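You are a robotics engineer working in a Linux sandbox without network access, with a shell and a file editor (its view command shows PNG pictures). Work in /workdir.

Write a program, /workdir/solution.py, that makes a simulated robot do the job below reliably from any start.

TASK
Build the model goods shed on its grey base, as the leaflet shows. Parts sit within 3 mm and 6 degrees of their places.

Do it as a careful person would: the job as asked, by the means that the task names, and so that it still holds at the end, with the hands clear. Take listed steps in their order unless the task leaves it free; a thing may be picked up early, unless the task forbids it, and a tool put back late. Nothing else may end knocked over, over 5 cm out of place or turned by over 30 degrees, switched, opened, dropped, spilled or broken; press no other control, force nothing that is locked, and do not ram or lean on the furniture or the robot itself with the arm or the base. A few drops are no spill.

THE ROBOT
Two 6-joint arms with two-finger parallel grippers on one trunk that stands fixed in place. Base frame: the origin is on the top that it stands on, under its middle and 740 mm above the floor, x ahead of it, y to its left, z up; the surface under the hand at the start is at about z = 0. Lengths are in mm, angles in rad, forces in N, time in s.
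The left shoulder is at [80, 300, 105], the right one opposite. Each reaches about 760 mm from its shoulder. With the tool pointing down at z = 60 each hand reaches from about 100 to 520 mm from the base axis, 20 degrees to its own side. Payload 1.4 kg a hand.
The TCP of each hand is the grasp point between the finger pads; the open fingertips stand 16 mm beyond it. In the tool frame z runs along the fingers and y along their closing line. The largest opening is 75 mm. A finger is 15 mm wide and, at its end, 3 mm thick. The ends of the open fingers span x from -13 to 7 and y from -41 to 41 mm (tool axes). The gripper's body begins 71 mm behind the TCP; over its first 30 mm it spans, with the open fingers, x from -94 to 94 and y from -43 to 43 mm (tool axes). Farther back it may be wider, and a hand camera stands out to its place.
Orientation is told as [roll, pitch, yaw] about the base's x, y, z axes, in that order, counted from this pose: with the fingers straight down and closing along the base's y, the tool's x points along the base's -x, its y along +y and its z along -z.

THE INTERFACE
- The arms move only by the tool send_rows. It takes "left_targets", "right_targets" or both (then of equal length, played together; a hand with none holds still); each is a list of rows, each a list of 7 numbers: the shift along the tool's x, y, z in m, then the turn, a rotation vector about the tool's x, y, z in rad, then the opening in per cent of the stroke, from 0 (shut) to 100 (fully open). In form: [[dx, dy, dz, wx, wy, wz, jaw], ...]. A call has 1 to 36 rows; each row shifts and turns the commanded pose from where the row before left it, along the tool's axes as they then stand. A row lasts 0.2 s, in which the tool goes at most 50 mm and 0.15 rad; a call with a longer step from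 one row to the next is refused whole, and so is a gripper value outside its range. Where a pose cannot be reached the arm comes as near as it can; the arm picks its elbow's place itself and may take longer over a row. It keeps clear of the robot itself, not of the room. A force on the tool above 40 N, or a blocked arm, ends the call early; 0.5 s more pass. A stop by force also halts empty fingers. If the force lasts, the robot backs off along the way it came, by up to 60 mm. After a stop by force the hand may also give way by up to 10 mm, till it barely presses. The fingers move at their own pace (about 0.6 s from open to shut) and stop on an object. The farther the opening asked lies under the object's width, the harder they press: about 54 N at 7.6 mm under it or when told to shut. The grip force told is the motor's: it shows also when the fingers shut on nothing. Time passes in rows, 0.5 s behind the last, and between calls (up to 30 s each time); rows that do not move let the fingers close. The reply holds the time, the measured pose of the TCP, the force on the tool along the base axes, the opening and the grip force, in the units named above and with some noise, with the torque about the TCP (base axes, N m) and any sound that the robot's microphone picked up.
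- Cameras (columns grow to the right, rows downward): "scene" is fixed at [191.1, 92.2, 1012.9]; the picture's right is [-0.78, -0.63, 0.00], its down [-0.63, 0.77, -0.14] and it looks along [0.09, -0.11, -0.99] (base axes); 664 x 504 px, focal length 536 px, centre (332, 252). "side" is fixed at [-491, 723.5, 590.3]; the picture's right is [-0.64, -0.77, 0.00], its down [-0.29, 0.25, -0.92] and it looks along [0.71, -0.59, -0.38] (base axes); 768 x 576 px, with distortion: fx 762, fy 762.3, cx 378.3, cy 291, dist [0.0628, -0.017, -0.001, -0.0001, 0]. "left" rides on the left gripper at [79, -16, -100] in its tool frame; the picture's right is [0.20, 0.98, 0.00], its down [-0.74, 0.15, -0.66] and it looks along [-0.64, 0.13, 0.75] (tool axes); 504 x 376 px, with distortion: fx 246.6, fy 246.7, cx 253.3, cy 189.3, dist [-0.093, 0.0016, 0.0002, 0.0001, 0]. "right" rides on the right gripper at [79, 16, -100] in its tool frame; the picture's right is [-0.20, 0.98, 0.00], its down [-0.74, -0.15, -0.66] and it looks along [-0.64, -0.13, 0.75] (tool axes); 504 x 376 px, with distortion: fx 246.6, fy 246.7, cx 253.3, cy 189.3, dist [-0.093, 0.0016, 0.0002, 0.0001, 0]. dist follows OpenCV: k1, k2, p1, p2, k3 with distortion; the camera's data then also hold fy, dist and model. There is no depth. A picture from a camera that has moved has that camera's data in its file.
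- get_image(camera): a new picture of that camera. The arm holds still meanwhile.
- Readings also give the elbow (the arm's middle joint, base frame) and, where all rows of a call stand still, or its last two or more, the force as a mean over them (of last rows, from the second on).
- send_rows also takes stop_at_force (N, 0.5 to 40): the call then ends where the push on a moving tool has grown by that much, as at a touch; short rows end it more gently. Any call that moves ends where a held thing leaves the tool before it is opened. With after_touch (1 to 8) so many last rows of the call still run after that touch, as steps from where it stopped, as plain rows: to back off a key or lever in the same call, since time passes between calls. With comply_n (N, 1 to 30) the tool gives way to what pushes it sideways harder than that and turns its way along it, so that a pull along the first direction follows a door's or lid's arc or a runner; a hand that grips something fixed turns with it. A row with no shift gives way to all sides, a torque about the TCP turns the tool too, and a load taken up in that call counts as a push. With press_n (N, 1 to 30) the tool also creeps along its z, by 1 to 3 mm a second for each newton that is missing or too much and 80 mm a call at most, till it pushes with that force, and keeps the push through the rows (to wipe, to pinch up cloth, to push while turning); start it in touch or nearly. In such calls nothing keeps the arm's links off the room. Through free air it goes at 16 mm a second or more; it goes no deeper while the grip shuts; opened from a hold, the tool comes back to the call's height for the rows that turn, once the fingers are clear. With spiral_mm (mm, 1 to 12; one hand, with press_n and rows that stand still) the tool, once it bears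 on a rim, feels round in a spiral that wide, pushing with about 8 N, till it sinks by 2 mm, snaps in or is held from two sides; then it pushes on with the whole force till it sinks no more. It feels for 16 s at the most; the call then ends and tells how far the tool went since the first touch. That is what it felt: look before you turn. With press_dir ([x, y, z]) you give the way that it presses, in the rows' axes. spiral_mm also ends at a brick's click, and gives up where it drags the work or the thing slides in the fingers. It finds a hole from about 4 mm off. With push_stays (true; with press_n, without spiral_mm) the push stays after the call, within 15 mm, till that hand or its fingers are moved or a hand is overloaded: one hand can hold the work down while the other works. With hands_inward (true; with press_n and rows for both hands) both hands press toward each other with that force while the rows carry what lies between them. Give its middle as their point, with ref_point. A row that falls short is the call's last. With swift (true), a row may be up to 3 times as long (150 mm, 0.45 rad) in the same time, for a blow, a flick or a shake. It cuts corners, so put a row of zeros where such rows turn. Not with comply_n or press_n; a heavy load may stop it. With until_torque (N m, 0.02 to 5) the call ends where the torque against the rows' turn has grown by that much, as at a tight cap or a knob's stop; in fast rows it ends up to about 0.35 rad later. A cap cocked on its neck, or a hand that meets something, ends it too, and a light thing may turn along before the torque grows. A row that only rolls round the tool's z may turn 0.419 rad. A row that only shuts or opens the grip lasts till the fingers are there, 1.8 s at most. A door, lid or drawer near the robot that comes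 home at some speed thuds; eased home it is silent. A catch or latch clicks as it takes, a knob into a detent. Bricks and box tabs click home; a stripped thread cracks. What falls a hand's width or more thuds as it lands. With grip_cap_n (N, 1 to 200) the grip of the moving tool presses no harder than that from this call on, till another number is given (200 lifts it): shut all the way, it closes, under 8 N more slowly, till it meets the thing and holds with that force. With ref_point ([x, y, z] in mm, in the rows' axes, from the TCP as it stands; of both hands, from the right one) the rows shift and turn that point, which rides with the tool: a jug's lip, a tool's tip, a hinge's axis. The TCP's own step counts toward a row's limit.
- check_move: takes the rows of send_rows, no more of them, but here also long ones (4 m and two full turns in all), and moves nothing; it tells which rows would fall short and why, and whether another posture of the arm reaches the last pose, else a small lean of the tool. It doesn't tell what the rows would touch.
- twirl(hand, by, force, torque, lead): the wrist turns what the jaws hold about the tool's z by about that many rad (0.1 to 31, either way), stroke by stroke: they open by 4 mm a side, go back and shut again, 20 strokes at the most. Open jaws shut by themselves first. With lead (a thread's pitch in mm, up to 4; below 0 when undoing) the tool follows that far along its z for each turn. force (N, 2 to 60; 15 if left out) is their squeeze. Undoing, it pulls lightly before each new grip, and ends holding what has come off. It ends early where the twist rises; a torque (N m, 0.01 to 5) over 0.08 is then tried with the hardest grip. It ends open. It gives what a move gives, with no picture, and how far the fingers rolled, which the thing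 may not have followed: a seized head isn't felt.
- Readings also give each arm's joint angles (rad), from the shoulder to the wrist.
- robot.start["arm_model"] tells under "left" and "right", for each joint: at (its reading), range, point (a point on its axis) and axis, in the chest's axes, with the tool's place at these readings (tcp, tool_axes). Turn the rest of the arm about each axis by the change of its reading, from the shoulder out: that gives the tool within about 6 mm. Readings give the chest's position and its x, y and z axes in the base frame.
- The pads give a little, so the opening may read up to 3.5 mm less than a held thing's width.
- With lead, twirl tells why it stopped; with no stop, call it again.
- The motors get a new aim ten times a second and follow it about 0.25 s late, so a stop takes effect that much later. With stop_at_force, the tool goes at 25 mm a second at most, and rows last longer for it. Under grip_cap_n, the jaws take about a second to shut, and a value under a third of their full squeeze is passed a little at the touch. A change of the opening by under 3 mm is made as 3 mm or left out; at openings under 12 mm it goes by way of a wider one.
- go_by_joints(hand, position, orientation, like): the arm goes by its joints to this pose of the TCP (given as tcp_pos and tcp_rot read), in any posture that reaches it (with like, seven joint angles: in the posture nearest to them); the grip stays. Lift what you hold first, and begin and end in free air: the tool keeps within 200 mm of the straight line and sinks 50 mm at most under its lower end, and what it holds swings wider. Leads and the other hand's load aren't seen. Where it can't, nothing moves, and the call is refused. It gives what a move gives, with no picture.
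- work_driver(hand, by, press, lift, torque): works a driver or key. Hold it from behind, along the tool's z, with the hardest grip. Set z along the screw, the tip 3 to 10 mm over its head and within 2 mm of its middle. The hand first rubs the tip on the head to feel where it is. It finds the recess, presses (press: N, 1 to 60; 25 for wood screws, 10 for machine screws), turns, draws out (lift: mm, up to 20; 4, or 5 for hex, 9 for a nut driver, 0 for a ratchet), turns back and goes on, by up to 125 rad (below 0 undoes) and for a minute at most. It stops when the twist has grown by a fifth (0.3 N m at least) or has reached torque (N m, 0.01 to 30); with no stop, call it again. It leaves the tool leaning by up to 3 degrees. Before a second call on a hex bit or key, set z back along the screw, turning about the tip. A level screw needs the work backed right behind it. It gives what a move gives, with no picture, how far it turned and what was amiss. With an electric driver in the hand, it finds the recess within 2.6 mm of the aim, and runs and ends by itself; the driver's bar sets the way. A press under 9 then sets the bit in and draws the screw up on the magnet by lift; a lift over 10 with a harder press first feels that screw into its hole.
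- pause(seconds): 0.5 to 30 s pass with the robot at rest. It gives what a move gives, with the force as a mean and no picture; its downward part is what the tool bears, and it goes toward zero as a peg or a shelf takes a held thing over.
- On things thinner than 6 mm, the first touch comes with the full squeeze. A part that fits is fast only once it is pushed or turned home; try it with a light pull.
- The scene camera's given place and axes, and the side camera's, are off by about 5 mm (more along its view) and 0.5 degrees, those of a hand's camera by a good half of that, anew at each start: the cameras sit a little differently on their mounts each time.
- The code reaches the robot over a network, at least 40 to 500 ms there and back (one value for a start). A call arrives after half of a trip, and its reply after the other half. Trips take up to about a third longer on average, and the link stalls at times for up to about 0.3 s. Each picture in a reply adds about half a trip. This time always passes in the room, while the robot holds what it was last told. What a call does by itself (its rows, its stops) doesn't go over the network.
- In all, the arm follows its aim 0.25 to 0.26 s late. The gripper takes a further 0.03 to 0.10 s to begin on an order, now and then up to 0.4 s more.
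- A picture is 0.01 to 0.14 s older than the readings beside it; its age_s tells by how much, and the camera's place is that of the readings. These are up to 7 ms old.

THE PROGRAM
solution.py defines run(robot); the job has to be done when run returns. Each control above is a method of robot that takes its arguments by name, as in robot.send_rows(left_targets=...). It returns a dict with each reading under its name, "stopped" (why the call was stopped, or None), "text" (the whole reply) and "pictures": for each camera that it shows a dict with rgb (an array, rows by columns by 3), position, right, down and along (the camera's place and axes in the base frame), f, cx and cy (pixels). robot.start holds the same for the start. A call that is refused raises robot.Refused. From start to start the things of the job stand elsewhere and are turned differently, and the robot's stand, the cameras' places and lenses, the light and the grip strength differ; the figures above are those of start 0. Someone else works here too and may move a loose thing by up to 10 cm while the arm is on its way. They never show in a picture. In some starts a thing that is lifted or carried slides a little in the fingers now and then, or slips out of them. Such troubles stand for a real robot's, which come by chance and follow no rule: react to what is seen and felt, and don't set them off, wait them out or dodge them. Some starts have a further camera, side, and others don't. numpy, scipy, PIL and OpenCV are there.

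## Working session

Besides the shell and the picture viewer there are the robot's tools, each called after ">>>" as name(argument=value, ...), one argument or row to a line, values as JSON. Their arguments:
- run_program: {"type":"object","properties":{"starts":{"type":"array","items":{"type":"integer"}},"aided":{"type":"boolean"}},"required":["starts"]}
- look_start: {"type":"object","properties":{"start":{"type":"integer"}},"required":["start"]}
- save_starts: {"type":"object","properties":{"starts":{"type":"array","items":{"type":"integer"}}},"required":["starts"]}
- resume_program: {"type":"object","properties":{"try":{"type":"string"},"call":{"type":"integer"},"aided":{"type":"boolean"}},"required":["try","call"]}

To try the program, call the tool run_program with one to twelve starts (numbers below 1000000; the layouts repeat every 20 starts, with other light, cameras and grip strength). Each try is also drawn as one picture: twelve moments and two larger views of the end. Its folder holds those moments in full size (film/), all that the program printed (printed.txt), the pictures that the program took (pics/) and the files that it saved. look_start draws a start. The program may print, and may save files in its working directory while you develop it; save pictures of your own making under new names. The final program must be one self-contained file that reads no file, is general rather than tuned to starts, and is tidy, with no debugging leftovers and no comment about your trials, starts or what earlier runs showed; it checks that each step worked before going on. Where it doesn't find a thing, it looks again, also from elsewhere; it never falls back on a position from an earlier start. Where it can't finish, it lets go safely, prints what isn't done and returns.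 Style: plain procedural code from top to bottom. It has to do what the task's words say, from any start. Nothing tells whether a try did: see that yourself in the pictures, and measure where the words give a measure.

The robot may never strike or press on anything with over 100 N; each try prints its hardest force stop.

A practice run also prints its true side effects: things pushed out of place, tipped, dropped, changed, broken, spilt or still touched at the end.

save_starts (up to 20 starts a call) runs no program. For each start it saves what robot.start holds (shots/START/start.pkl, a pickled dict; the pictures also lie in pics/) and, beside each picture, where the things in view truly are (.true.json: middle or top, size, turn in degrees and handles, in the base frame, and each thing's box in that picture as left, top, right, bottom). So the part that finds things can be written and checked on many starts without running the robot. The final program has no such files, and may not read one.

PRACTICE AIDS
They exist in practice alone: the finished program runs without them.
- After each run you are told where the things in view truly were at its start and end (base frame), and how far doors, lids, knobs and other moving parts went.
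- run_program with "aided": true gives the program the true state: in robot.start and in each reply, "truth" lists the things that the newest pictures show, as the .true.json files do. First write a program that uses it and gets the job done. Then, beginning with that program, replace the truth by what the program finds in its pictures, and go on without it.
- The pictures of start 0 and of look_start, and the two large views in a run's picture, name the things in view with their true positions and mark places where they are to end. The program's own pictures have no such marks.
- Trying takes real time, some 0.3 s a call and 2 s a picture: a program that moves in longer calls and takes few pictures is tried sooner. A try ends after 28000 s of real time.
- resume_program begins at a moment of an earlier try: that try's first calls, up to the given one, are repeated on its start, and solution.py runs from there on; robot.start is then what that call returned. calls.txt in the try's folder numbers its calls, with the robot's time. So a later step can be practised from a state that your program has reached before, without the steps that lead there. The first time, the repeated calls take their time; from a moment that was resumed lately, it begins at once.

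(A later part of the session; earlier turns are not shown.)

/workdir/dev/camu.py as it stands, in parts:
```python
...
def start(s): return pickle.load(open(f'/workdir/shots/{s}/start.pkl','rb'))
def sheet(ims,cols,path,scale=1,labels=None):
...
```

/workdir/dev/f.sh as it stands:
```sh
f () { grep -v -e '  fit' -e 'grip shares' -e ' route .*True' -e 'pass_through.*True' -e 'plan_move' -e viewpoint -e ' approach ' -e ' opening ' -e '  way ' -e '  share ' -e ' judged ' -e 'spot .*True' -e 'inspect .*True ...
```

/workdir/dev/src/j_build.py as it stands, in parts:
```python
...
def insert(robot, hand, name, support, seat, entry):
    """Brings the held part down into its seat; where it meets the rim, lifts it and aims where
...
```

>>> run_program(
  starts=[20000,20002,20003,20004,20005,20007,20009,20010,20014,20015],
)

```text
start 20000: the program ran to its end; ended at 542 s after 177 calls; force stops 0; side effects: none; picture: runs/040_start20000/film.png
truly, at the start (base frame, mm): goods shed base middle [387.0, -42.0, 10.0], turned 100.0 degrees; grooved timber post middle [260.0, -227.0, 41.0], turned -90.0 degrees; grooved timber post middle [260.0, -275.0, 41.0], turned -90.0 degrees; grooved timber post middle [260.0, -323.0, 41.0], turned -90.0 degrees; grooved timber post middle [310.0, -227.0, 41.0], turned -90.0 degrees; grooved timber post middle [310.0, -275.0, 41.0], turned -90.0 degrees; grooved timber post middle [310.0, -323.0, 41.0], turned -90.0 degrees; door panel middle [261.0, 127.0, 35.0], turned -90.0 degrees; window panel middle [307.0, 127.0, 35.0], turned -90.0 degrees; window panel middle [353.0, 127.0, 35.0], turned -90.0 degrees; plain brick panel middle [399.0, 127.0, 35.0], turned -90.0 degrees; plastered partition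 middle [261.0, 217.0, 50.0], turned -90.0 degrees; brick gable middle [330.0, 217.0, 50.0], turned -90.0 degrees; brick gable middle [400.0, 217.0, 50.0], turned -90.0 degrees; ridge beam middle [136.0, 150.0, 8.0], turned 77.0 degrees; slate roof middle [436.0, -303.0, 26.0], turned -77.0 degrees
truly, at the end (base frame, mm): goods shed base middle [387.0, -42.0, 10.0], turned 100.0 degrees; grooved timber post middle [260.0, -227.0, 41.0], turned -90.0 degrees; grooved timber post middle [260.0, -275.0, 41.0], turned -90.0 degrees; grooved timber post middle [260.0, -323.0, 41.0], turned -90.0 degrees; grooved timber post middle [440.0, -112.0, 42.0], turned -170.0 degrees; grooved timber post middle [147.0, -451.0, 8.0], turned 60.0 degrees; grooved timber post middle [310.0, -323.0, 41.0], turned -90.0 degrees; door panel middle [261.0, 127.0, 35.0], turned -90.0 degrees; window panel middle [307.0, 127.0, 35.0], turned -90.0 degrees; window panel middle [353.0, 127.0, 35.0], turned -90.0 degrees; plain brick panel middle [399.0, 127.0, 35.0], turned -90.0 degrees; plastered partition middle [261.0, 217.0, 50.0], turned -90.0 degrees; brick gable middle [330.0, 217.0, 50.0], turned -90.0 degrees; brick gable middle [400.0, 217.0, 50.0], turned -90.0 degrees; ridge beam middle [136.0, 150.0, 8.0], turned 77.0 degrees; slate roof middle [437.0, -303.0, 26.0], turned -78.0 degrees
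Not done: post 2, post 3, post 4, post 5, post 6, partition, gable 1, gable 2, plain, window 1, door, window 2, beam, roof, chimney, vent, barrel, pot

start 20002: the program ran to its end; ended at 2360 s after 901 calls; force stops 0; side effects: none; picture: runs/040_start20002/film.png
truly, at the start (base frame, mm): goods shed base middle [338.0, -79.0, 10.0], turned -169.0 degrees; grooved timber post middle [210.0, -227.0, 41.0], turned -90.0 degrees; grooved timber post middle [210.0, -275.0, 41.0], turned -90.0 degrees; grooved timber post middle [210.0, -323.0, 41.0], turned -90.0 degrees; grooved timber post middle [260.0, -227.0, 41.0], turned -90.0 degrees; grooved timber post middle [260.0, -275.0, 41.0], turned -90.0 degrees; grooved timber post middle [260.0, -323.0, 41.0], turned -90.0 degrees; door panel middle [211.0, 127.0, 35.0], turned -90.0 degrees; window panel middle [257.0, 127.0, 35.0], turned -90.0 degrees; window panel middle [303.0, 127.0, 35.0], turned -90.0 degrees; plain brick panel middle [349.0, 127.0, 35.0], turned -90.0 degrees; plastered partition middle [211.0, 217.0, 50.0], turned -90.0 degrees; brick gable middle [280.0, 217.0, 50.0], turned -90.0 degrees; brick gable middle [350.0, 217.0, 50.0], turned -90.0 degrees; ridge beam middle [405.0, 216.0, 8.0], turned 98.0 degrees; slate roof middle [398.0, -280.0, 26.0], turned 102.0 degrees
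truly, at the end (base frame, mm): goods shed base middle [339.0, -78.0, 10.0], turned -170.0 degrees; grooved timber post middle [356.0, -115.0, 42.0], turned -170.0 degrees; grooved timber post middle [275.0, -49.0, 42.0], turned -80.0 degrees; grooved timber post middle [289.0, -128.0, 42.0], turned 10.0 degrees; grooved timber post middle [409.0, -25.0, 42.0], turned 100.0 degrees; grooved timber post middle [423.0, -103.0, 42.0], turned -170.0 degrees; grooved timber post middle [342.0, -37.0, 42.0], turned 11.0 degrees; door panel middle [376.0, -30.0, 49.0], turned 10.0 degrees; window panel middle [322.0, -122.0, 49.0], turned -170.0 degrees; window panel middle [308.0, -43.0, 49.0], turned -170.0 degrees; plain brick panel middle [390.0, -109.0, 49.0], turned -169.0 degrees; plastered partition middle [349.0, -76.0, 64.0], turned -79.0 degrees; brick gable middle [416.0, -64.0, 64.0], turned -80.0 degrees; brick gable middle [282.0, -89.0, 64.0], turned -80.0 degrees; ridge beam middle [348.0, -77.0, 106.0], turned 11.0 degrees; slate roof middle [351.0, -76.0, 101.0], turned -169.0 degrees
The shed is built.

start 20003: the program ran to its end; ended at 3273 s after 1458 calls; force stops 0; side effects: none; picture: runs/040_start20003/film.png
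truly, at the start (base frame, mm): goods shed base middle [248.0, -43.0, 10.0], turned -112.0 degrees; grooved timber post middle [260.0, -227.0, 41.0], turned -90.0 degrees; grooved timber post middle [260.0, -275.0, 41.0], turned -90.0 degrees; grooved timber post middle [260.0, -323.0, 41.0], turned -90.0 degrees; grooved timber post middle [310.0, -227.0, 41.0], turned -90.0 degrees; grooved timber post middle [310.0, -275.0, 41.0], turned -90.0 degrees; grooved timber post middle [310.0, -323.0, 41.0], turned -90.0 degrees; door panel middle [261.0, 127.0, 35.0], turned -90.0 degrees; window panel middle [307.0, 127.0, 35.0], turned -90.0 degrees; window panel middle [353.0, 127.0, 35.0], turned -90.0 degrees; plain brick panel middle [399.0, 127.0, 35.0], turned -90.0 degrees; plastered partition middle [261.0, 217.0, 50.0], turned -90.0 degrees; brick gable middle [330.0, 217.0, 50.0], turned -90.0 degrees; brick gable middle [400.0, 217.0, 50.0], turned -90.0 degrees; ridge beam middle [566.0, 231.0, 8.0], turned -169.0 degrees; slate roof middle [411.0, -306.0, 26.0], turned -104.0 degrees
truly, at the end (base frame, mm): goods shed base middle [248.0, -43.0, 10.0], turned -112.0 degrees; grooved timber post middle [288.0, -48.0, 42.0], turned -22.0 degrees; grooved timber post middle [189.0, -82.0, 42.0], turned -112.0 degrees; grooved timber post middle [263.0, -111.0, 42.0], turned -21.0 degrees; grooved timber post middle [239.0, 45.0, 42.0], turned -112.0 degrees; grooved timber post middle [313.0, 15.0, 42.0], turned -22.0 degrees; grooved timber post middle [214.0, -18.0, 42.0], turned -22.0 degrees; door panel middle [261.0, 127.0, 35.0], turned -90.0 degrees; window panel middle [130.0, -465.0, 4.0], turned 121.0 degrees; window panel middle [353.0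, 127.0, 35.0], turned -90.0 degrees; plain brick panel middle [301.0, -17.0, 49.0], turned -111.0 degrees; plastered partition middle [251.0, -33.0, 64.0], turned -22.0 degrees; brick gable middle [276.0, 30.0, 64.0], turned 157.0 degrees; brick gable middle [226.0, -97.0, 64.0], turned 158.0 degrees; ridge beam middle [566.0, 231.0, 8.0], turned -169.0 degrees; slate roof middle [419.0, -305.0, 26.0], turned -105.0 degrees
Not done: window 1, door, window 2, beam, roof, chimney, vent, barrel, pot

start 20004: the program ran to its end; ended at 621 s after 207 calls; force stops 0; side effects: none; picture: runs/040_start20004/film.png
truly, at the start (base frame, mm): goods shed base middle [319.0, -47.0, 10.0], turned -105.0 degrees; grooved timber post middle [260.0, -227.0, 41.0], turned -90.0 degrees; grooved timber post middle [260.0, -275.0, 41.0], turned -90.0 degrees; grooved timber post middle [260.0, -323.0, 41.0], turned -90.0 degrees; grooved timber post middle [310.0, -227.0, 41.0], turned -90.0 degrees; grooved timber post middle [310.0, -275.0, 41.0], turned -90.0 degrees; grooved timber post middle [310.0, -323.0, 41.0], turned -90.0 degrees; door panel middle [261.0, 127.0, 35.0], turned -90.0 degrees; window panel middle [307.0, 127.0, 35.0], turned -90.0 degrees; window panel middle [353.0, 127.0, 35.0], turned -90.0 degrees; plain brick panel middle [399.0, 127.0, 35.0], turned -90.0 degrees; plastered partition middle [261.0, 217.0, 50.0], turned -90.0 degrees; brick gable middle [330.0, 217.0, 50.0], turned -90.0 degrees; brick gable middle [400.0, 217.0, 50.0], turned -90.0 degrees; ridge beam middle [503.0, 195.0, 8.0], turned -61.0 degrees; slate roof middle [435.0, -278.0, 26.0], turned -95.0 degrees
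truly, at the end (base frame, mm): goods shed base middle [319.0, -47.0, 10.0], turned -105.0 degrees; grooved timber post middle [260.0, -227.0, 41.0], turned -90.0 degrees; grooved timber post middle [260.0, -275.0, 41.0], turned -90.0 degrees; grooved timber post middle [260.0, -323.0, 41.0], turned -90.0 degrees; grooved timber post middle [300.0, 39.0, 42.0], turned -15.0 degrees; grooved timber post middle [425.0, -160.0, 8.0], turned -75.0 degrees; grooved timber post middle [310.0, -323.0, 41.0], turned -90.0 degrees; door panel middle [261.0, 127.0, 35.0], turned -90.0 degrees; window panel middle [307.0, 127.0, 35.0], turned -90.0 degrees; window panel middle [353.0, 127.0, 35.0], turned -90.0 degrees; plain brick panel middle [399.0, 127.0, 35.0], turned -90.0 degrees; plastered partition middle [261.0, 217.0, 50.0], turned -90.0 degrees; brick gable middle [330.0, 217.0, 50.0], turned -90.0 degrees; brick gable middle [400.0, 217.0, 50.0], turned -90.0 degrees; ridge beam middle [503.0, 195.0, 8.0], turned -61.0 degrees; slate roof middle [435.0, -278.0, 26.0], turned -95.0 degrees
Not done: post 2, post 3, post 4, post 5, post 6, partition, gable 1, gable 2, plain, window 1, door, window 2, beam, roof, chimney, vent, barrel, pot

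start 20005: the program ran to its end; ended at 2357 s after 1013 calls; force stops 0; side effects: none; picture: runs/040_start20005/film.png
truly, at the start (base frame, mm): goods shed base middle [322.0, -41.0, 10.0], turned -160.0 degrees; grooved timber post middle [260.0, -227.0, 41.0], turned -90.0 degrees; grooved timber post middle [260.0, -275.0, 41.0], turned -90.0 degrees; grooved timber post middle [260.0, -323.0, 41.0], turned -90.0 degrees; grooved timber post middle [310.0, -227.0, 41.0], turned -90.0 degrees; grooved timber post middle [310.0, -275.0, 41.0], turned -90.0 degrees; grooved timber post middle [310.0, -323.0, 41.0], turned -90.0 degrees; door panel middle [261.0, 127.0, 35.0], turned -90.0 degrees; window panel middle [307.0, 127.0, 35.0], turned -90.0 degrees; window panel middle [353.0, 127.0, 35.0], turned -90.0 degrees; plain brick panel middle [399.0, 127.0, 35.0], turned -90.0 degrees; plastered partition middle [261.0, 217.0, 50.0], turned -90.0 degrees; brick gable middle [330.0, 217.0, 50.0], turned -90.0 degrees; brick gable middle [400.0, 217.0, 50.0], turned -90.0 degrees; ridge beam middle [547.0, 249.0, 8.0], turned 23.0 degrees; slate roof middle [431.0, -304.0, 26.0], turned -90.0 degrees
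truly, at the end (base frame, mm): goods shed base middle [322.0, -41.0, 10.0], turned -160.0 degrees; grooved timber post middle [345.0, -75.0, 42.0], turned 20.0 degrees; grooved timber post middle [254.0, -23.0, 42.0], turned 20.0 degrees; grooved timber post middle [281.0, -98.0, 42.0], turned 20.0 degrees; grooved timber post middle [382.0, 24.0, 42.0], turned -160.0 degrees; grooved timber post middle [409.0, -52.0, 42.0], turned 20.0 degrees; grooved timber post middle [317.0, 0.0, 42.0], turned 110.0 degrees; door panel middle [350.0, 12.0, 49.0], turned -161.0 degrees; window panel middle [312.0, -87.0, 49.0], turned -160.0 degrees; window panel middle [286.0, -11.0, 49.0], turned 20.0 degrees; plain brick panel middle [378.0, -63.0, 49.0], turned -160.0 degrees; plastered partition middle [331.0, -38.0, 64.0], turned -70.0 degrees; brick gable middle [395.0, -14.0, 64.0], turned -71.0 degrees; brick gable middle [267.0, -61.0, 64.0], turned 110.0 degrees; ridge beam middle [332.0, -38.0, 106.0], turned 20.0 degrees; slate roof middle [330.0, -38.0, 101.0], turned -160.0 degrees
The shed is built.

start 20007: the program ran to its end; ended at 710 s after 321 calls; force stops 0; side effects: none; picture: runs/040_start20007/film.png
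truly, at the start (base frame, mm): goods shed base middle [259.0, 3.0, 10.0], turned -76.0 degrees; grooved timber post middle [260.0, -177.0, 41.0], turned -90.0 degrees; grooved timber post middle [260.0, -225.0, 41.0], turned -90.0 degrees; grooved timber post middle [260.0, -273.0, 41.0], turned -90.0 degrees; grooved timber post middle [310.0, -177.0, 41.0], turned -90.0 degrees; grooved timber post middle [310.0, -225.0, 41.0], turned -90.0 degrees; grooved timber post middle [310.0, -273.0, 41.0], turned -90.0 degrees; door panel middle [261.0, 177.0, 35.0], turned -90.0 degrees; window panel middle [307.0, 177.0, 35.0], turned -90.0 degrees; window panel middle [353.0, 177.0, 35.0], turned -90.0 degrees; plain brick panel middle [399.0, 177.0, 35.0], turned -90.0 degrees; plastered partition middle [261.0, 267.0, 50.0], turned -90.0 degrees; brick gable middle [330.0, 267.0, 50.0], turned -90.0 degrees; brick gable middle [400.0, 267.0, 50.0], turned -90.0 degrees; ridge beam middle [476.0, 180.0, 8.0], turned 97.0 degrees; slate roof middle [423.0, -244.0, 26.0], turned -90.0 degrees
truly, at the end (base frame, mm): goods shed base middle [259.0, 3.0, 10.0], turned -76.0 degrees; grooved timber post middle [296.0, 23.0, 42.0], turned -76.0 degrees; grooved timber post middle [234.0, -63.0, 42.0], turned 14.0 degrees; grooved timber post middle [312.0, -43.0, 42.0], turned 14.0 degrees; grooved timber post middle [201.0, 69.0, 42.0], turned 15.0 degrees; grooved timber post middle [279.0, 89.0, 42.0], turned -166.0 degrees; grooved timber post middle [218.0, 3.0, 42.0], turned 105.0 degrees; door panel middle [261.0, 177.0, 35.0], turned -90.0 degrees; window panel middle [307.0, 177.0, 35.0], turned -90.0 degrees; window panel middle [353.0, 177.0, 35.0],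 turned -90.0 degrees; plain brick panel middle [399.0, 177.0, 35.0], turned -90.0 degrees; plastered partition middle [257.0, 14.0, 64.0], turned 14.0 degrees; brick gable middle [240.0, 79.0, 64.0], turned -166.0 degrees; brick gable middle [262.0, 268.0, 50.0], turned -90.0 degrees; ridge beam middle [476.0, 180.0, 8.0], turned 97.0 degrees; slate roof middle [423.0, -244.0, 26.0], turned -90.0 degrees
The robot refused a move: the rows must be a list of 1 to 36 entries
Not done: gable 2, plain, window 1, door, window 2, beam, roof, chimney, vent, barrel, pot

start 20009: the program ran to its end; ended at 1037 s after 401 calls; force stops 0; side effects: none; picture: runs/040_start20009/film.png
truly, at the start (base frame, mm): goods shed base middle [298.0, -68.0, 10.0], turned -90.0 degrees; grooved timber post middle [260.0, -227.0, 41.0], turned -90.0 degrees; grooved timber post middle [260.0, -275.0, 41.0], turned -90.0 degrees; grooved timber post middle [260.0, -323.0, 41.0], turned -90.0 degrees; grooved timber post middle [310.0, -227.0, 41.0], turned -90.0 degrees; grooved timber post middle [310.0, -275.0, 41.0], turned -90.0 degrees; grooved timber post middle [310.0, -323.0, 41.0], turned -90.0 degrees; door panel middle [261.0, 127.0, 35.0], turned -90.0 degrees; window panel middle [307.0, 127.0, 35.0], turned -90.0 degrees; window panel middle [353.0, 127.0, 35.0], turned -90.0 degrees; plain brick panel middle [399.0, 127.0, 35.0], turned -90.0 degrees; plastered partition middle [261.0, 217.0, 50.0], turned -90.0 degrees; brick gable middle [330.0, 217.0, 50.0], turned -90.0 degrees; brick gable middle [400.0, 217.0, 50.0], turned -90.0 degrees; ridge beam middle [518.0, 237.0, 8.0], turned 52.0 degrees; slate roof middle [423.0, -294.0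, 26.0], turned -93.0 degrees
truly, at the end (base frame, mm): goods shed base middle [298.0, -69.0, 10.0], turned -90.0 degrees; grooved timber post middle [338.0, -58.0, 42.0], turned 0.0 degrees; grooved timber post middle [258.0, -127.0, 42.0], turned 0.0 degrees; grooved timber post middle [338.0, -126.0, 42.0], turned -90.0 degrees; grooved timber post middle [257.0, 9.0, 42.0], turned -180.0 degrees; grooved timber post middle [338.0, 10.0, 42.0], turned 0.0 degrees; grooved timber post middle [257.0, -58.0, 42.0], turned 90.0 degrees; door panel middle [258.0, 127.0, 34.0], turned -90.0 degrees; window panel middle [287.0, 126.0, 32.0], turned -90.0 degrees; window panel middle [353.0, 127.0, 35.0], turned -90.0 degrees; plain brick panel middle [338.0, -24.0, 49.0], turned -90.0 degrees; plastered partition middle [297.0, -58.0, 64.0], turned 0.0 degrees; brick gable middle [297.0, 10.0, 64.0], turned 1.0 degrees; brick gable middle [298.0, -126.0, 64.0], turned -180.0 degrees; ridge beam middle [518.0, 237.0, 8.0], turned 52.0 degrees; slate roof middle [423.0, -294.0, 26.0], turned -93.0 degrees
Not done: window 1, door, window 2, beam, roof, chimney, vent, barrel, pot

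start 20010: the program ran to its end; ended at 401 s after 180 calls; force stops 0; side effects: none; picture: runs/040_start20010/film.png
truly, at the start (base frame, mm): goods shed base middle [264.0, -71.0, 10.0], turned -100.0 degrees; grooved timber post middle [160.0, -227.0, 41.0], turned -90.0 degrees; grooved timber post middle [160.0, -275.0, 41.0], turned -90.0 degrees; grooved timber post middle [160.0, -323.0, 41.0], turned -90.0 degrees; grooved timber post middle [210.0, -227.0, 41.0], turned -90.0 degrees; grooved timber post middle [210.0, -275.0, 41.0], turned -90.0 degrees; grooved timber post middle [210.0, -323.0, 41.0], turned -90.0 degrees; door panel middle [161.0, 127.0, 35.0], turned -90.0 degrees; window panel middle [207.0, 127.0, 35.0], turned -90.0 degrees; window panel middle [253.0, 127.0, 35.0], turned -90.0 degrees; plain brick panel middle [299.0, 127.0, 35.0], turned -90.0 degrees; plastered partition middle [161.0, 217.0, 50.0], turned -90.0 degrees; brick gable middle [230.0, 217.0, 50.0], turned -90.0 degrees; brick gable middle [300.0, 217.0, 50.0], turned -90.0 degrees; ridge beam middle [355.0, 227.0, 8.0], turned -63.0 degrees; slate roof middle [339.0, -324.0, 26.0], turned -13.0 degrees
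truly, at the end (base frame, mm): goods shed base middle [265.0, -71.0, 10.0], turned -100.0 degrees; grooved timber post middle [305.0, -68.0, 42.0], turned -10.0 degrees; grooved timber post middle [215.0, -121.0, 42.0], turned 80.0 degrees; grooved timber post middle [160.0, -323.0, 41.0], turned -90.0 degrees; grooved timber post middle [239.0, 12.0, 42.0], turned 80.0 degrees; grooved timber post middle [317.0, -1.0, 42.0], turned -100.0 degrees; grooved timber post middle [227.0, -54.0, 42.0], turned 170.0 degrees; door panel middle [161.0, 127.0, 35.0], turned -90.0 degrees; window panel middle [207.0, 127.0, 35.0], turned -90.0 degrees; window panel middle [253.0, 127.0, 35.0], turned -90.0 degrees; plain brick panel middle [299.0, 127.0, 35.0], turned -90.0 degrees; plastered partition middle [161.0, 217.0, 50.0], turned -90.0 degrees; brick gable middle [230.0, 217.0, 50.0], turned -90.0 degrees; brick gable middle [300.0, 217.0, 50.0], turned -90.0 degrees; ridge beam middle [355.0, 227.0, 8.0], turned -63.0 degrees; slate roof middle [339.0, -324.0, 26.0], turned -13.0 degrees
Not done: post 6, partition, gable 1, gable 2, plain, window 1, door, window 2, beam, roof, chimney, vent, barrel, pot

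start 20014: the program ran to its end; ended at 2420 s after 935 calls; force stops 0; side effects: none; picture: runs/040_start20014/film.png
truly, at the start (base frame, mm): goods shed base middle [334.0, -56.0, 10.0], turned -105.0 degrees; grooved timber post middle [210.0, -227.0, 41.0], turned -90.0 degrees; grooved timber post middle [210.0, -275.0, 41.0], turned -90.0 degrees; grooved timber post middle [210.0, -323.0, 41.0], turned -90.0 degrees; grooved timber post middle [260.0, -227.0, 41.0], turned -90.0 degrees; grooved timber post middle [260.0, -275.0, 41.0], turned -90.0 degrees; grooved timber post middle [260.0, -323.0, 41.0], turned -90.0 degrees; door panel middle [211.0, 127.0, 35.0], turned -90.0 degrees; window panel middle [257.0, 127.0, 35.0], turned -90.0 degrees; window panel middle [303.0, 127.0, 35.0], turned -90.0 degrees; plain brick panel middle [349.0, 127.0, 35.0], turned -90.0 degrees; plastered partition middle [211.0, 217.0, 50.0], turned -90.0 degrees; brick gable middle [280.0, 217.0, 50.0], turned -90.0 degrees; brick gable middle [350.0, 217.0, 50.0], turned -90.0 degrees; ridge beam middle [400.0, 159.0, 8.0], turned 77.0 degrees; slate roof middle [409.0, -312.0, 26.0], turned -91.0 degrees
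truly, at the end (base frame, mm): goods shed base middle [334.0, -56.0, 10.0], turned -105.0 degrees; grooved timber post middle [376.0, -57.0, 42.0], turned -15.0 degrees; grooved timber post middle [281.0, -102.0, 42.0], turned -104.0 degrees; grooved timber post middle [358.0, -123.0, 42.0], turned 75.0 degrees; grooved timber post middle [316.0, 30.0, 42.0], turned -15.0 degrees; grooved timber post middle [393.0, 9.0, 42.0], turned 165.0 degrees; grooved timber post middle [298.0, -36.0, 42.0], turned 165.0 degrees; door panel middle [307.0, -3.0, 49.0], turned 75.0 degrees; window panel middle [368.0, -90.0, 49.0], turned -105.0 degrees; window panel middle [290.0, -69.0, 49.0], turned -105.0 degrees; plain brick panel middle [385.0, -23.0, 49.0], turned -105.0 degrees; plastered partition middle [337.0, -46.0, 64.0], turned -15.0 degrees; brick gable middle [354.0, 20.0, 64.0], turned 165.0 degrees; brick gable middle [319.0, -112.0, 64.0], turned -15.0 degrees; ridge beam middle [337.0, -45.0, 106.0], turned 75.0 degrees; slate roof middle [337.0, -46.0, 101.0], turned -105.0 degrees
The shed is built.

start 20015: the program ran to its end; ended at 878 s after 356 calls; force stops 0; side effects: none; picture: runs/040_start20015/film.png
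truly, at the start (base frame, mm): goods shed base middle [382.0, -14.0, 10.0], turned -92.0 degrees; grooved timber post middle [260.0, -177.0, 41.0], turned -90.0 degrees; grooved timber post middle [260.0, -225.0, 41.0], turned -90.0 degrees; grooved timber post middle [260.0, -273.0, 41.0], turned -90.0 degrees; grooved timber post middle [310.0, -177.0, 41.0], turned -90.0 degrees; grooved timber post middle [310.0, -225.0, 41.0], turned -90.0 degrees; grooved timber post middle [310.0, -273.0, 41.0], turned -90.0 degrees; door panel middle [261.0, 177.0, 35.0], turned -90.0 degrees; window panel middle [307.0, 177.0, 35.0], turned -90.0 degrees; window panel middle [353.0, 177.0, 35.0], turned -90.0 degrees; plain brick panel middle [399.0, 177.0, 35.0], turned -90.0 degrees; plastered partition middle [261.0, 267.0, 50.0], turned -90.0 degrees; brick gable middle [330.0, 267.0, 50.0], turned -90.0 degrees; brick gable middle [400.0, 267.0, 50.0], turned -90.0 degrees; ridge beam middle [442.0, 188.0, 8.0], turned -85.0 degrees; slate roof middle [433.0, -231.0, 26.0], turned 108.0 degrees
truly, at the end (base frame, mm): goods shed base middle [382.0, -14.0, 10.0], turned -92.0 degrees; grooved timber post middle [472.0, -10.0, 18.0], turned -2.0 degrees; grooved timber post middle [340.0, -70.0, 42.0], turned -2.0 degrees; grooved timber post middle [420.0, -73.0, 42.0], turned -3.0 degrees; grooved timber post middle [345.0, 66.0, 42.0], turned -92.0 degrees; grooved timber post middle [425.0, 63.0, 42.0], turned -92.0 degrees; grooved timber post middle [342.0, -2.0, 42.0], turned -2.0 degrees; door panel middle [261.0, 177.0, 35.0], turned -90.0 degrees; window panel middle [307.0, 177.0, 35.0], turned -90.0 degrees; window panel middle [353.0, 177.0, 35.0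], turned -90.0 degrees; plain brick panel middle [399.0, 177.0, 35.0], turned -90.0 degrees; plastered partition middle [382.0, -4.0, 64.0], turned -2.0 degrees; brick gable middle [325.0, 268.0, 50.0], turned -90.0 degrees; brick gable middle [400.0, 267.0, 50.0], turned -90.0 degrees; ridge beam middle [442.0, 188.0, 8.0], turned -85.0 degrees; slate roof middle [433.0, -231.0, 26.0], turned 108.0 degrees
Not done: post 4, gable 1, gable 2, plain, window 1, door, window 2, beam, roof, chimney, vent, barrel, pot
```

```bash
cd /workdir; for s in 20000 20004 20010; do echo == $s; . dev/f.sh; grep 'will drop' runs/040_start$s/say.txt | cut -c1-100; t=$(grep 'DROP TEST' runs/040_start$s/say.txt | tail -1 | sed 's/^\[\([0-9]*\).*/\1/'); f runs/040_start$s $((t-10)) 99999 190 | head -32; done
```

```text
== 20000
[0] NOTE will drop ['beam', 'barrel', 'post 2']
[267] grip [-1.22 0. -0.19 0. -0.02 -0. ] [0.7 0.15 0.65 0.3 0.28 0.4 ]
[270] take right post 2 -> True 14.3s
[271] carry post 2 [31. 30.] -1.2 0
[271] NOTE DROP TEST post 2 14
[275] NOTE dropped post 2 [ 352.16 -195.06 71.24] test
[277] seen False [ 60.95 -30.13 66.39 0.02 0.24 28.35] 66.4 [1.29 1.4 1.16] grip [-1.22 0. -0.19 0. -0.02 -0. ]
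[277] insert right post 2 base -> False 7.3s
[297] found post 2 [(0.46, ([ 352., -315., 9.]), ([-0.08, 1. , 0.05])), (0.43, ([ 349., -240., 10.]), ([ 0.05, -1. , -0.01])), (0.38, ([ 350., -255., 3.]), ([-0.16, -0.5 , 0.85])), (0.34, ([
[307] found post 2 [(1.12, ([ 346., -244., 19.]), ([ 0.08, -0.99, -0.14])), (1.07, ([ 353., -316., 9.]), ([-0.11, 0.99, 0.08])), (0.58, ([ 337., -259., 62.]), ([ 0.25, -0.62, -0.74])), (0.56
[317] found post 2 [(1.09, ([ 351., -315., 17.]), ([-0.04, 1. , -0.08])), (1.05, ([ 344., -238., 15.]), ([ 0.09, -0.99, -0.05])), (0.48, ([ 341., -294., 59.]), ([ 0.08, 0.67, -0.74])), (0.46
[329] found post 2 [(1.11, ([ 345., -242., 11.]), ([ 0.06, -1. , -0. ])), (0.99, ([ 349., -310., 11.]), ([-0.05, 1. , 0.01])), (0.61, ([ 353., -317., 10.]), ([-0.18, 0.93, 0.32])), (0.34, ([
[330] locate post 2 -> True 53.0s
[330] seated? post 2 True [ -46.4 -104.32 6.07 89.07 8.23 -17.48] [0.56 0.68 0.23 0.91 0.83 2.45]
[331] DRAG post 2 0.04 0.48 ('right', ([ 20. , -34.64, 0. ]))
[339] spot post 2 -> False 0.4s
[344] spot post 2 -> False 0.4s
[351] spot post 2 -> False 0.1s
[351] inspect post 2 -> False 12.7s
[370] found post 2 [(0.53, ([ 347., -243., 18.]), ([ 0.1 , -0.99, -0.13])), (0.52, ([ 352., -312., 8.]), ([-0.07, 0.99, 0.16])), (0.51, ([ 339., -298., 61.]), ([ 0.12, 0.69, -0.72])), (0.46,
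[380] found post 2 [(1.54, ([ 353., -315., 10.]), ([-0.09, 1. , 0. ])), (1.5, ([ 345., -242., 15.]), ([ 0.1 , -0.99, -0.05])), (1.4, ([ 351., -313., 12.]), ([-0.04, 1. , 0.03])), (0.74, ([ 3
[389] found post 2 [(1.34, ([ 345., -240., 10.]), ([ 0.1 , -0.99, 0.04])), (1.27, ([ 346., -240., 11.]), ([ 0.05, -1. , -0. ])), (1.26, ([ 348., -316., 12.]), ([-0.02, 1. , -0. ])), (1.21, (
[399] found post 2 [(1.13, ([ 348., -239., 12.]), ([ 0.03, -1. , 0.01])), (1.13, ([ 349., -313., 14.]), ([ 0.01, 1. , -0.03])), (1.11, ([ 344., -237., 9.]), ([ 0.09, -1. , 0. ])), (0.83, ([ 
[401] locate post 2 -> True 62.9s
[401] seated? post 2 True [105.68 -44.88 3.62 2.42 90.46 -5.22] [0.86 0.7 0.21 0.61 0.75 1.44]
[402] DRAG post 2 0.01 0.54 ('right', ([ 20.71, -77.27, 0. ]))
[410] pressed [-0.45 2.39 12.28 -0.4 -0.63 -0.26]
[414] dragged [-8.59 -5.89 12.18 1.6 -1.8 -0.03]
[419] locate post 2 -> True 4.0s
[419] seated? post 2 True [184.74 -33.88 3.86 -0.21 90.45 -7.75] [2.24 0.35 0.71 0.4 3.82 2.04]
[422] STEP post 2 right 0.03 tilt 10 lean 0 [-11.82 0. 42.92] 16 0.62 None [ 154.43 -434.7 8. ] 90
[433] grip [-0.98 0. -0.31 -0. 0.13 -0. ] [0.88 0.15 1.13 0.3 1.47 0.4 ]
[436] take right post 2 -> True 13.8s
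== 20004
[0] NOTE will drop ['roof', 'post 2', 'beam']
[265] grip [-0.64 -0. 0.42 -0. 0.13 0. ] [0.69 0.15 0.57 0.3 0.3 0.4 ]
[268] take right post 2 -> True 12.8s
[269] carry post 2 [32. 30.] -1.2 4
[269] NOTE DROP TEST post 2 13
[272] NOTE dropped post 2 [396.21 -84.91 82.91] test
[275] seen False [ 38.85 -98.84 77.98 -0.6 -0.39 5.18] 78.1 [1.41 1.48 1.24] grip [-0.64 -0. 0.42 -0. 0.13 0. ]
[275] insert right post 2 base -> False 7.0s
[292] found post 2 [(0.37, ([ 367., -178., 8.]), ([-0.94, -0.12, 0.32])), (0.35, ([ 298., -193., 20.]), ([ 0.96, 0.21, -0.16])), (0.25, ([ 348., -164., 53.]), ([-0.65, -0.46, -0.6 ])), (0.21
[301] found post 2 [(1.14, ([ 294., -194., 15.]), ([ 0.98, 0.2 , -0.09])), (1.08, ([ 364., -173., 23.]), ([-0.94, -0.31, -0.17])), (0.74, ([ 360., -178., 7.]), ([-0.8 , -0.02, 0.6 ])), (0.58
[319] found post 2 [(1.15, ([ 370., -175., 10.]), ([-0.96, -0.29, 0.01])), (1.13, ([ 298., -195., 10.]), ([0.96, 0.26, 0.02])), (0.43, ([ 361., -183., 8.]), ([-0.83, -0.01, 0.56])), (0.18, (
[321] locate post 2 -> True 45.7s
[321] seated? post 2 True [-231.16 31.22 2.11 83.19 36.85 8.69] [0.32 0.38 0.24 0.5 0.36 1.29]
[321] DRAG post 2 0.0 0.02 None
[323] STEP post 2 right 0.01 tilt -1 lean 1 [ 0. 12. 45.] 16 0.62 None [ 134.97 -444.24 8. ] 90
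[331] spot post 2 -> False 0.3s
[331] take right post 2 -> False 8.1s
[335] locate post 2 -> True 4.1s
[335] seated? post 2 True [-232.25 31.79 1.65 85.23 33.57 10.89] [0.25 1.1 0.41 1. 0.35 1.71]
[335] DRAG post 2 0.0 0.02 None
[338] STEP post 2 right 0.0 tilt -1 lean 1 [ 0. 12. 45.] 16 0.62 None [182.59 40.02 8. ] 90
[358] take right post 2 -> False 20.7s
[363] spot post 2 -> False 0.1s
[369] locate post 2 -> True 10.3s
[369] seated? post 2 True [-233.02 31.42 3.84 81.29 32.22 8.83] [0.67 0.51 0.16 0.71 0.86 2.16]
[372] STEP post 2 left 0.02 tilt 7 lean 0 [ 0. 11.82 59.08] 16 0.62 None [135.39 10.76 8. ] 90
[388] spot post 2 -> False 0.1s
[388] take left post 2 -> False 15.2s
[400] locate post 2 -> True 12.5s
[400] seated? post 2 True [-233.45 31.09 3.54 80.12 32.7 10.13] [0.84 0.78 0.27 1.3 1.24 3.03]
[402] STEP post 2 left 0.01 tilt 13 lean 0 [ 0. 11.82 42.92] 16 0.62 None [219.22 189.14 8. ] 90
[417] spot post 2 -> False 0.1s
[417] take left post 2 -> False 14.6s
== 20010
[0] NOTE will drop ['roof', 'post 6', 'barrel']
[0] NOTE will drop ['roof', 'post 6', 'barrel']
[15] seek mat -> True 3.8s
[16] seek leaflet -> True 1.6s
[40] seek base -> True 23.9s
[66] seek roof -> True 25.9s
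[98] seek beam -> True 32.0s
[109] seek chimney -> True 10.7s
[115] seek barrel -> True 6.4s
[126] seek vent -> True 10.3s
[130] seek pot -> True 4.7s
[146] locate post rack -> True 15.9s
[154] locate wall rack -> True 8.0s
[159] locate base -> True 5.4s
[165] locate roof -> True 5.2s
[174] locate beam -> True 9.5s
[184] locate chimney -> True 10.2s
[188] locate barrel -> True 3.7s
[192] locate vent -> True 3.6s
[195] locate pot -> True 3.8s
[196] CHECKPOINT 0 clock 142.4
[196] seated? post 1 True [ 14.39 -240.89 -0.77 -0.08 -0. 10.2 ] [0.35 0.3 0.36 0.2 0.19 0.47]
[196] STEP post 1 right 0.98 tilt 0 lean 0 [ 0. 0. 57.] 16 1.0 base [-78. -40. 5.] 0
[205] grip [ 0.58 0. 0.82 -0. 0.08 0.01] [0.74 0.15 0.64 0.3 0.31 0.4 ]
[209] take right post 1 -> True 12.6s
[210] carry post 1 [33. 30.] -1.2 0
[218] seen True [ 3.03 0.57 41.25 -0.11 -0.39 -0.28] 41.3 [0.45 0.21 0.38] grip [ 0.28 -0.05 0.92 0.22 0.02 -0.05]
[222] seen True [ 1.64 -0.22 18.31 0.04 -0.34 -0.04] 18.4 [0.4 0.17 0.44] grip [ 0.25 -0.05 0.92 0.23 0. -0.08]
[225] lowered, by readings [-0.13 0.13 3.42 -0.07 -0.11 0.08] 3.4 [0. 0.] 0 missed [0.64 0.01]
[226] seen True [-0.06 0.08 3.43 -0.06 -0.12 0.05] 3.5 [0.48 0.18 0.47] grip [ 0.27 -0.05 0.91 0.22 0. -0.11]
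[228] lowered, by readings [ 0.02 -0.03 0.33 -0.18 0.05 -0.02] 0.4 [0. 0.] 0 missed [0.64 0.01]
[229] seen True [-0.16 0.03 0.19 -0.14 0.1 0.05] 0.2 [0.52 0.18 0.48] grip [ 0.29 -0.05 0.89 0.21 0.01 -0.14]
[229] TAPS post 1 1
```

```bash
cd /workdir; . dev/f.sh; g(){ f $1 $2 $3 ${4:-150} | grep -v -e ' found ' -e ' carry ' -e '  grip \[' ; }; echo == 20000; g runs/040_start20000 436 9999 | head -50; echo == 20010; g runs/040_start20010 380 9999 | tail -22 
```

```text
== 20000
[436] take right post 2 -> True 13.8s
[446] seen True [-39.26 -2.66 1.2 -0.11 0.17 -0.57] 39.3 [1.57 2.53 2.49] grip [-1. -0.07 -1.18 -0.03 0.54 -0.17]
[449] seen True [-13.25 -0.58 0.69 -0.02 -0.14 -0.4 ] 13.5 [1.54 2.55 2.51] grip [-0.89 -0.08 -1.44 -0.02 0.39 -0.16]
[452] lowered, by readings [-1.01 -1.26 -3.11 0.12 0.02 -0.05] 1.0 [0. 0.] 0 missed [ 0.63 -0.32]
[454] seen True [-1.08 -1.24 -3.19 0.14 -0.03 -0.03] 1.1 [2.18 2.78 2.74] grip [-0.82 -0.08 -1.56 -0.03 0.34 -0.14]
[454] TAPS post 2 1
[454] insert right post 2 -> True 17.5s
[457] seated? post 2 True [ 257.82 -265.62 2.03 10.98 96.5 -7.32] [2.68 2.28 2.7 0.54 1.31 1.58]
[458] DRAG post 2 0.0 0.02 None
[458] STEP post 2 left 0.0 tilt 83 lean 0 [ 0. 0. 57.] 16 1.0 base [-78. 40. 5.] 0
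[458] seated? post 2 True [ 257.82 -265.62 2.03 10.98 96.5 -7.32] [2.68 2.28 2.7 0.54 1.31 1.58]
[458] DRAG post 2 0.0 0.02 None
[458] STEP post 2 left 0.0 tilt 83 lean 0 [ 0. 0. 57.] 16 1.0 base [-78. 40. 5.] 0
[458] seated? post 2 True [ 257.82 -265.62 2.03 10.98 96.5 -7.32] [2.68 2.28 2.7 0.54 1.31 1.58]
[459] DRAG post 2 0.0 0.02 None
[459] STEP post 2 left 0.0 tilt 83 lean 0 [ 0. 0. 57.] 16 1.0 base [-78. 40. 5.] 0
[459] seated? post 2 True [ 257.82 -265.62 2.03 10.98 96.5 -7.32] [2.68 2.28 2.7 0.54 1.31 1.58]
[459] DRAG post 2 0.0 0.02 None
[459] STEP post 2 left 0.0 tilt 83 lean 0 [ 0. 0. 57.] 16 1.0 base [-78. 40. 5.] 0
[459] seated? post 2 True [ 257.82 -265.62 2.03 10.98 96.5 -7.32] [2.68 2.28 2.7 0.54 1.31 1.58]
[460] DRAG post 2 0.0 0.02 None
[460] STEP post 2 left 0.0 tilt 83 lean 0 [ 0. 0. 57.] 16 1.0 base [-78. 40. 5.] 0
[460] seated? post 2 True [ 257.82 -265.62 2.03 10.98 96.5 -7.32] [2.68 2.28 2.7 0.54 1.31 1.58]
[460] DRAG post 2 0.0 0.02 None
[460] STEP post 2 left 0.0 tilt 83 lean 0 [ 0. 0. 57.] 16 1.0 base [-78. 40. 5.] 0
[460] seated? post 2 True [ 257.82 -265.62 2.03 10.98 96.5 -7.32] [2.68 2.28 2.7 0.54 1.31 1.58]
[460] DRAG post 2 0.0 0.02 None
[460] STEP post 2 left 0.0 tilt 83 lean 0 [ 0. 0. 57.] 16 1.0 base [-78. 40. 5.] 0
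[460] seated? post 2 True [ 257.82 -265.62 2.03 10.98 96.5 -7.32] [2.68 2.28 2.7 0.54 1.31 1.58]
[461] DRAG post 2 0.0 0.02 None
[461] STEP post 2 left 0.0 tilt 83 lean 0 [ 0. 0. 57.] 16 1.0 base [-78. 40. 5.] 0
[461] seated? post 2 True [ 257.82 -265.62 2.03 10.98 96.5 -7.32] [2.68 2.28 2.7 0.54 1.31 1.58]
[461] DRAG post 2 0.0 0.02 None
[461] STEP post 2 left 0.0 tilt 83 lean 0 [ 0. 0. 57.] 16 1.0 base [-78. 40. 5.] 0
[461] seated? post 2 True [ 257.82 -265.62 2.03 10.98 96.5 -7.32] [2.68 2.28 2.7 0.54 1.31 1.58]
[462] DRAG post 2 0.0 0.02 None
[462] STEP post 2 left 0.0 tilt 83 lean 0 [ 0. 0. 57.] 16 1.0 base [-78. 40. 5.] 0
[462] seated? post 2 True [ 257.82 -265.62 2.03 10.98 96.5 -7.32] [2.68 2.28 2.7 0.54 1.31 1.58]
[463] DRAG post 2 0.0 0.02 None
[463] STEP post 2 left 0.0 tilt 83 lean 0 [ 0. 0. 57.] 16 1.0 base [-78. 40. 5.] 0
[463] seated? post 2 True [ 257.82 -265.62 2.03 10.98 96.5 -7.32] [2.68 2.28 2.7 0.54 1.31 1.58]
[463] DRAG post 2 0.0 0.02 None
[463] STEP post 2 left 0.0 tilt 83 lean 0 [ 0. 0. 57.] 16 1.0 base [-78. 40. 5.] 0
[463] seated? post 2 True [ 257.82 -265.62 2.03 10.98 96.5 -7.32] [2.68 2.28 2.7 0.54 1.31 1.58]
[464] DRAG post 2 0.0 0.02 None
[464] STEP post 2 left 0.0 tilt 83 lean 0 [ 0. 0. 57.] 16 1.0 base [-78. 40. 5.] 0
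[464] seated? post 2 True [ 257.82 -265.62 2.03 10.98 96.5 -7.32] [2.68 2.28 2.7 0.54 1.31 1.58]
[464] DRAG post 2 0.0 0.02 None
[464] STEP post 2 left 0.0 tilt 83 lean 0 [ 0. 0. 57.] 16 1.0 base [-78. 40. 5.] 0
[464] seated? post 2 True [ 257.82 -265.62 2.03 10.98 96.5 -7.32] [2.68 2.28 2.7 0.54 1.31 1.58]
== 20010
[407] STEP post 6 left 0.0 tilt 0 lean 0 [ 0. 0. 57.] 16 1.0 base [58. 40. 5.] 0
[407] seated? post 6 True [ -97.72 -208.35 -0.46 -0.07 -0.1 10.48] [0.29 0.22 0.2 0.14 0.11 0.3 ]
[407] STEP post 6 left 0.0 tilt 0 lean 0 [ 0. 0. 57.] 16 1.0 base [58. 40. 5.] 0
[407] seated? post 6 True [ -97.72 -208.35 -0.46 -0.07 -0.1 10.48] [0.29 0.22 0.2 0.14 0.11 0.3 ]
[407] STEP post 6 left 0.0 tilt 0 lean 0 [ 0. 0. 57.] 16 1.0 base [58. 40. 5.] 0
[407] seated? post 6 True [ -97.72 -208.35 -0.46 -0.07 -0.1 10.48] [0.29 0.22 0.2 0.14 0.11 0.3 ]
[407] STEP post 6 left 0.0 tilt 0 lean 0 [ 0. 0. 57.] 16 1.0 base [58. 40. 5.] 0
[407] seated? post 6 True [ -97.72 -208.35 -0.46 -0.07 -0.1 10.48] [0.29 0.22 0.2 0.14 0.11 0.3 ]
[407] STEP post 6 left 0.0 tilt 0 lean 0 [ 0. 0. 57.] 16 1.0 base [58. 40. 5.] 0
[407] seated? post 6 True [ -97.72 -208.35 -0.46 -0.07 -0.1 10.48] [0.29 0.22 0.2 0.14 0.11 0.3 ]
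[407] STEP post 6 left 0.0 tilt 0 lean 0 [ 0. 0. 57.] 16 1.0 base [58. 40. 5.] 0
[407] seated? post 6 True [ -97.72 -208.35 -0.46 -0.07 -0.1 10.48] [0.29 0.22 0.2 0.14 0.11 0.3 ]
[407] STEP post 6 left 0.0 tilt 0 lean 0 [ 0. 0. 57.] 16 1.0 base [58. 40. 5.] 0
[407] seated? post 6 True [ -97.72 -208.35 -0.46 -0.07 -0.1 10.48] [0.29 0.22 0.2 0.14 0.11 0.3 ]
[407] STEP post 6 left 0.0 tilt 0 lean 0 [ 0. 0. 57.] 16 1.0 base [58. 40. 5.] 0
[407] seated? post 6 True [ -97.72 -208.35 -0.46 -0.07 -0.1 10.48] [0.29 0.22 0.2 0.14 0.11 0.3 ]
[407] STEP post 6 left 0.0 tilt 0 lean 0 [ 0. 0. 57.] 16 1.0 base [58. 40. 5.] 0
[407] build_step post 6 -> False 1.3s
[414] END chimney [-291.76 101.09 -42.59 0.01 0.04 39.46]
[414] END vent [ 204.15 -223.46 -42.6 0.01 -0.02 -83.58]
[414] END barrel [-63.88 153.44 -12.33 -0.02 -0.04 0.64]
[414] END pot [293.34 242.38 -35.93 0.02 -0.02 -5.49]
```

```bash
cd /workdir/dev; cat > films.py <<'EOF'
"""python films.py RUN start... : the last scene pictures side by side"""
import sys,glob,cv2,numpy as np
sys.path.insert(0,'/workdir/dev')
from camu import sheet
ims=[]
for s in sys.argv[2:]:
    f=sorted(glob.glob(f'/workdir/runs/{int(sys.argv[1]):03d}_start{s}/pics/*scene.png'))[-1];ims.append(cv2.imread(f)[...,::-1].copy())
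sheet(ims,3 if len(ims)>4 else 2,'/workdir/v/a.png',1,sys.argv[2:])
EOF
python films.py 40 20000 20003 20004 20009 20010 20015
```

```text
(no output)
```

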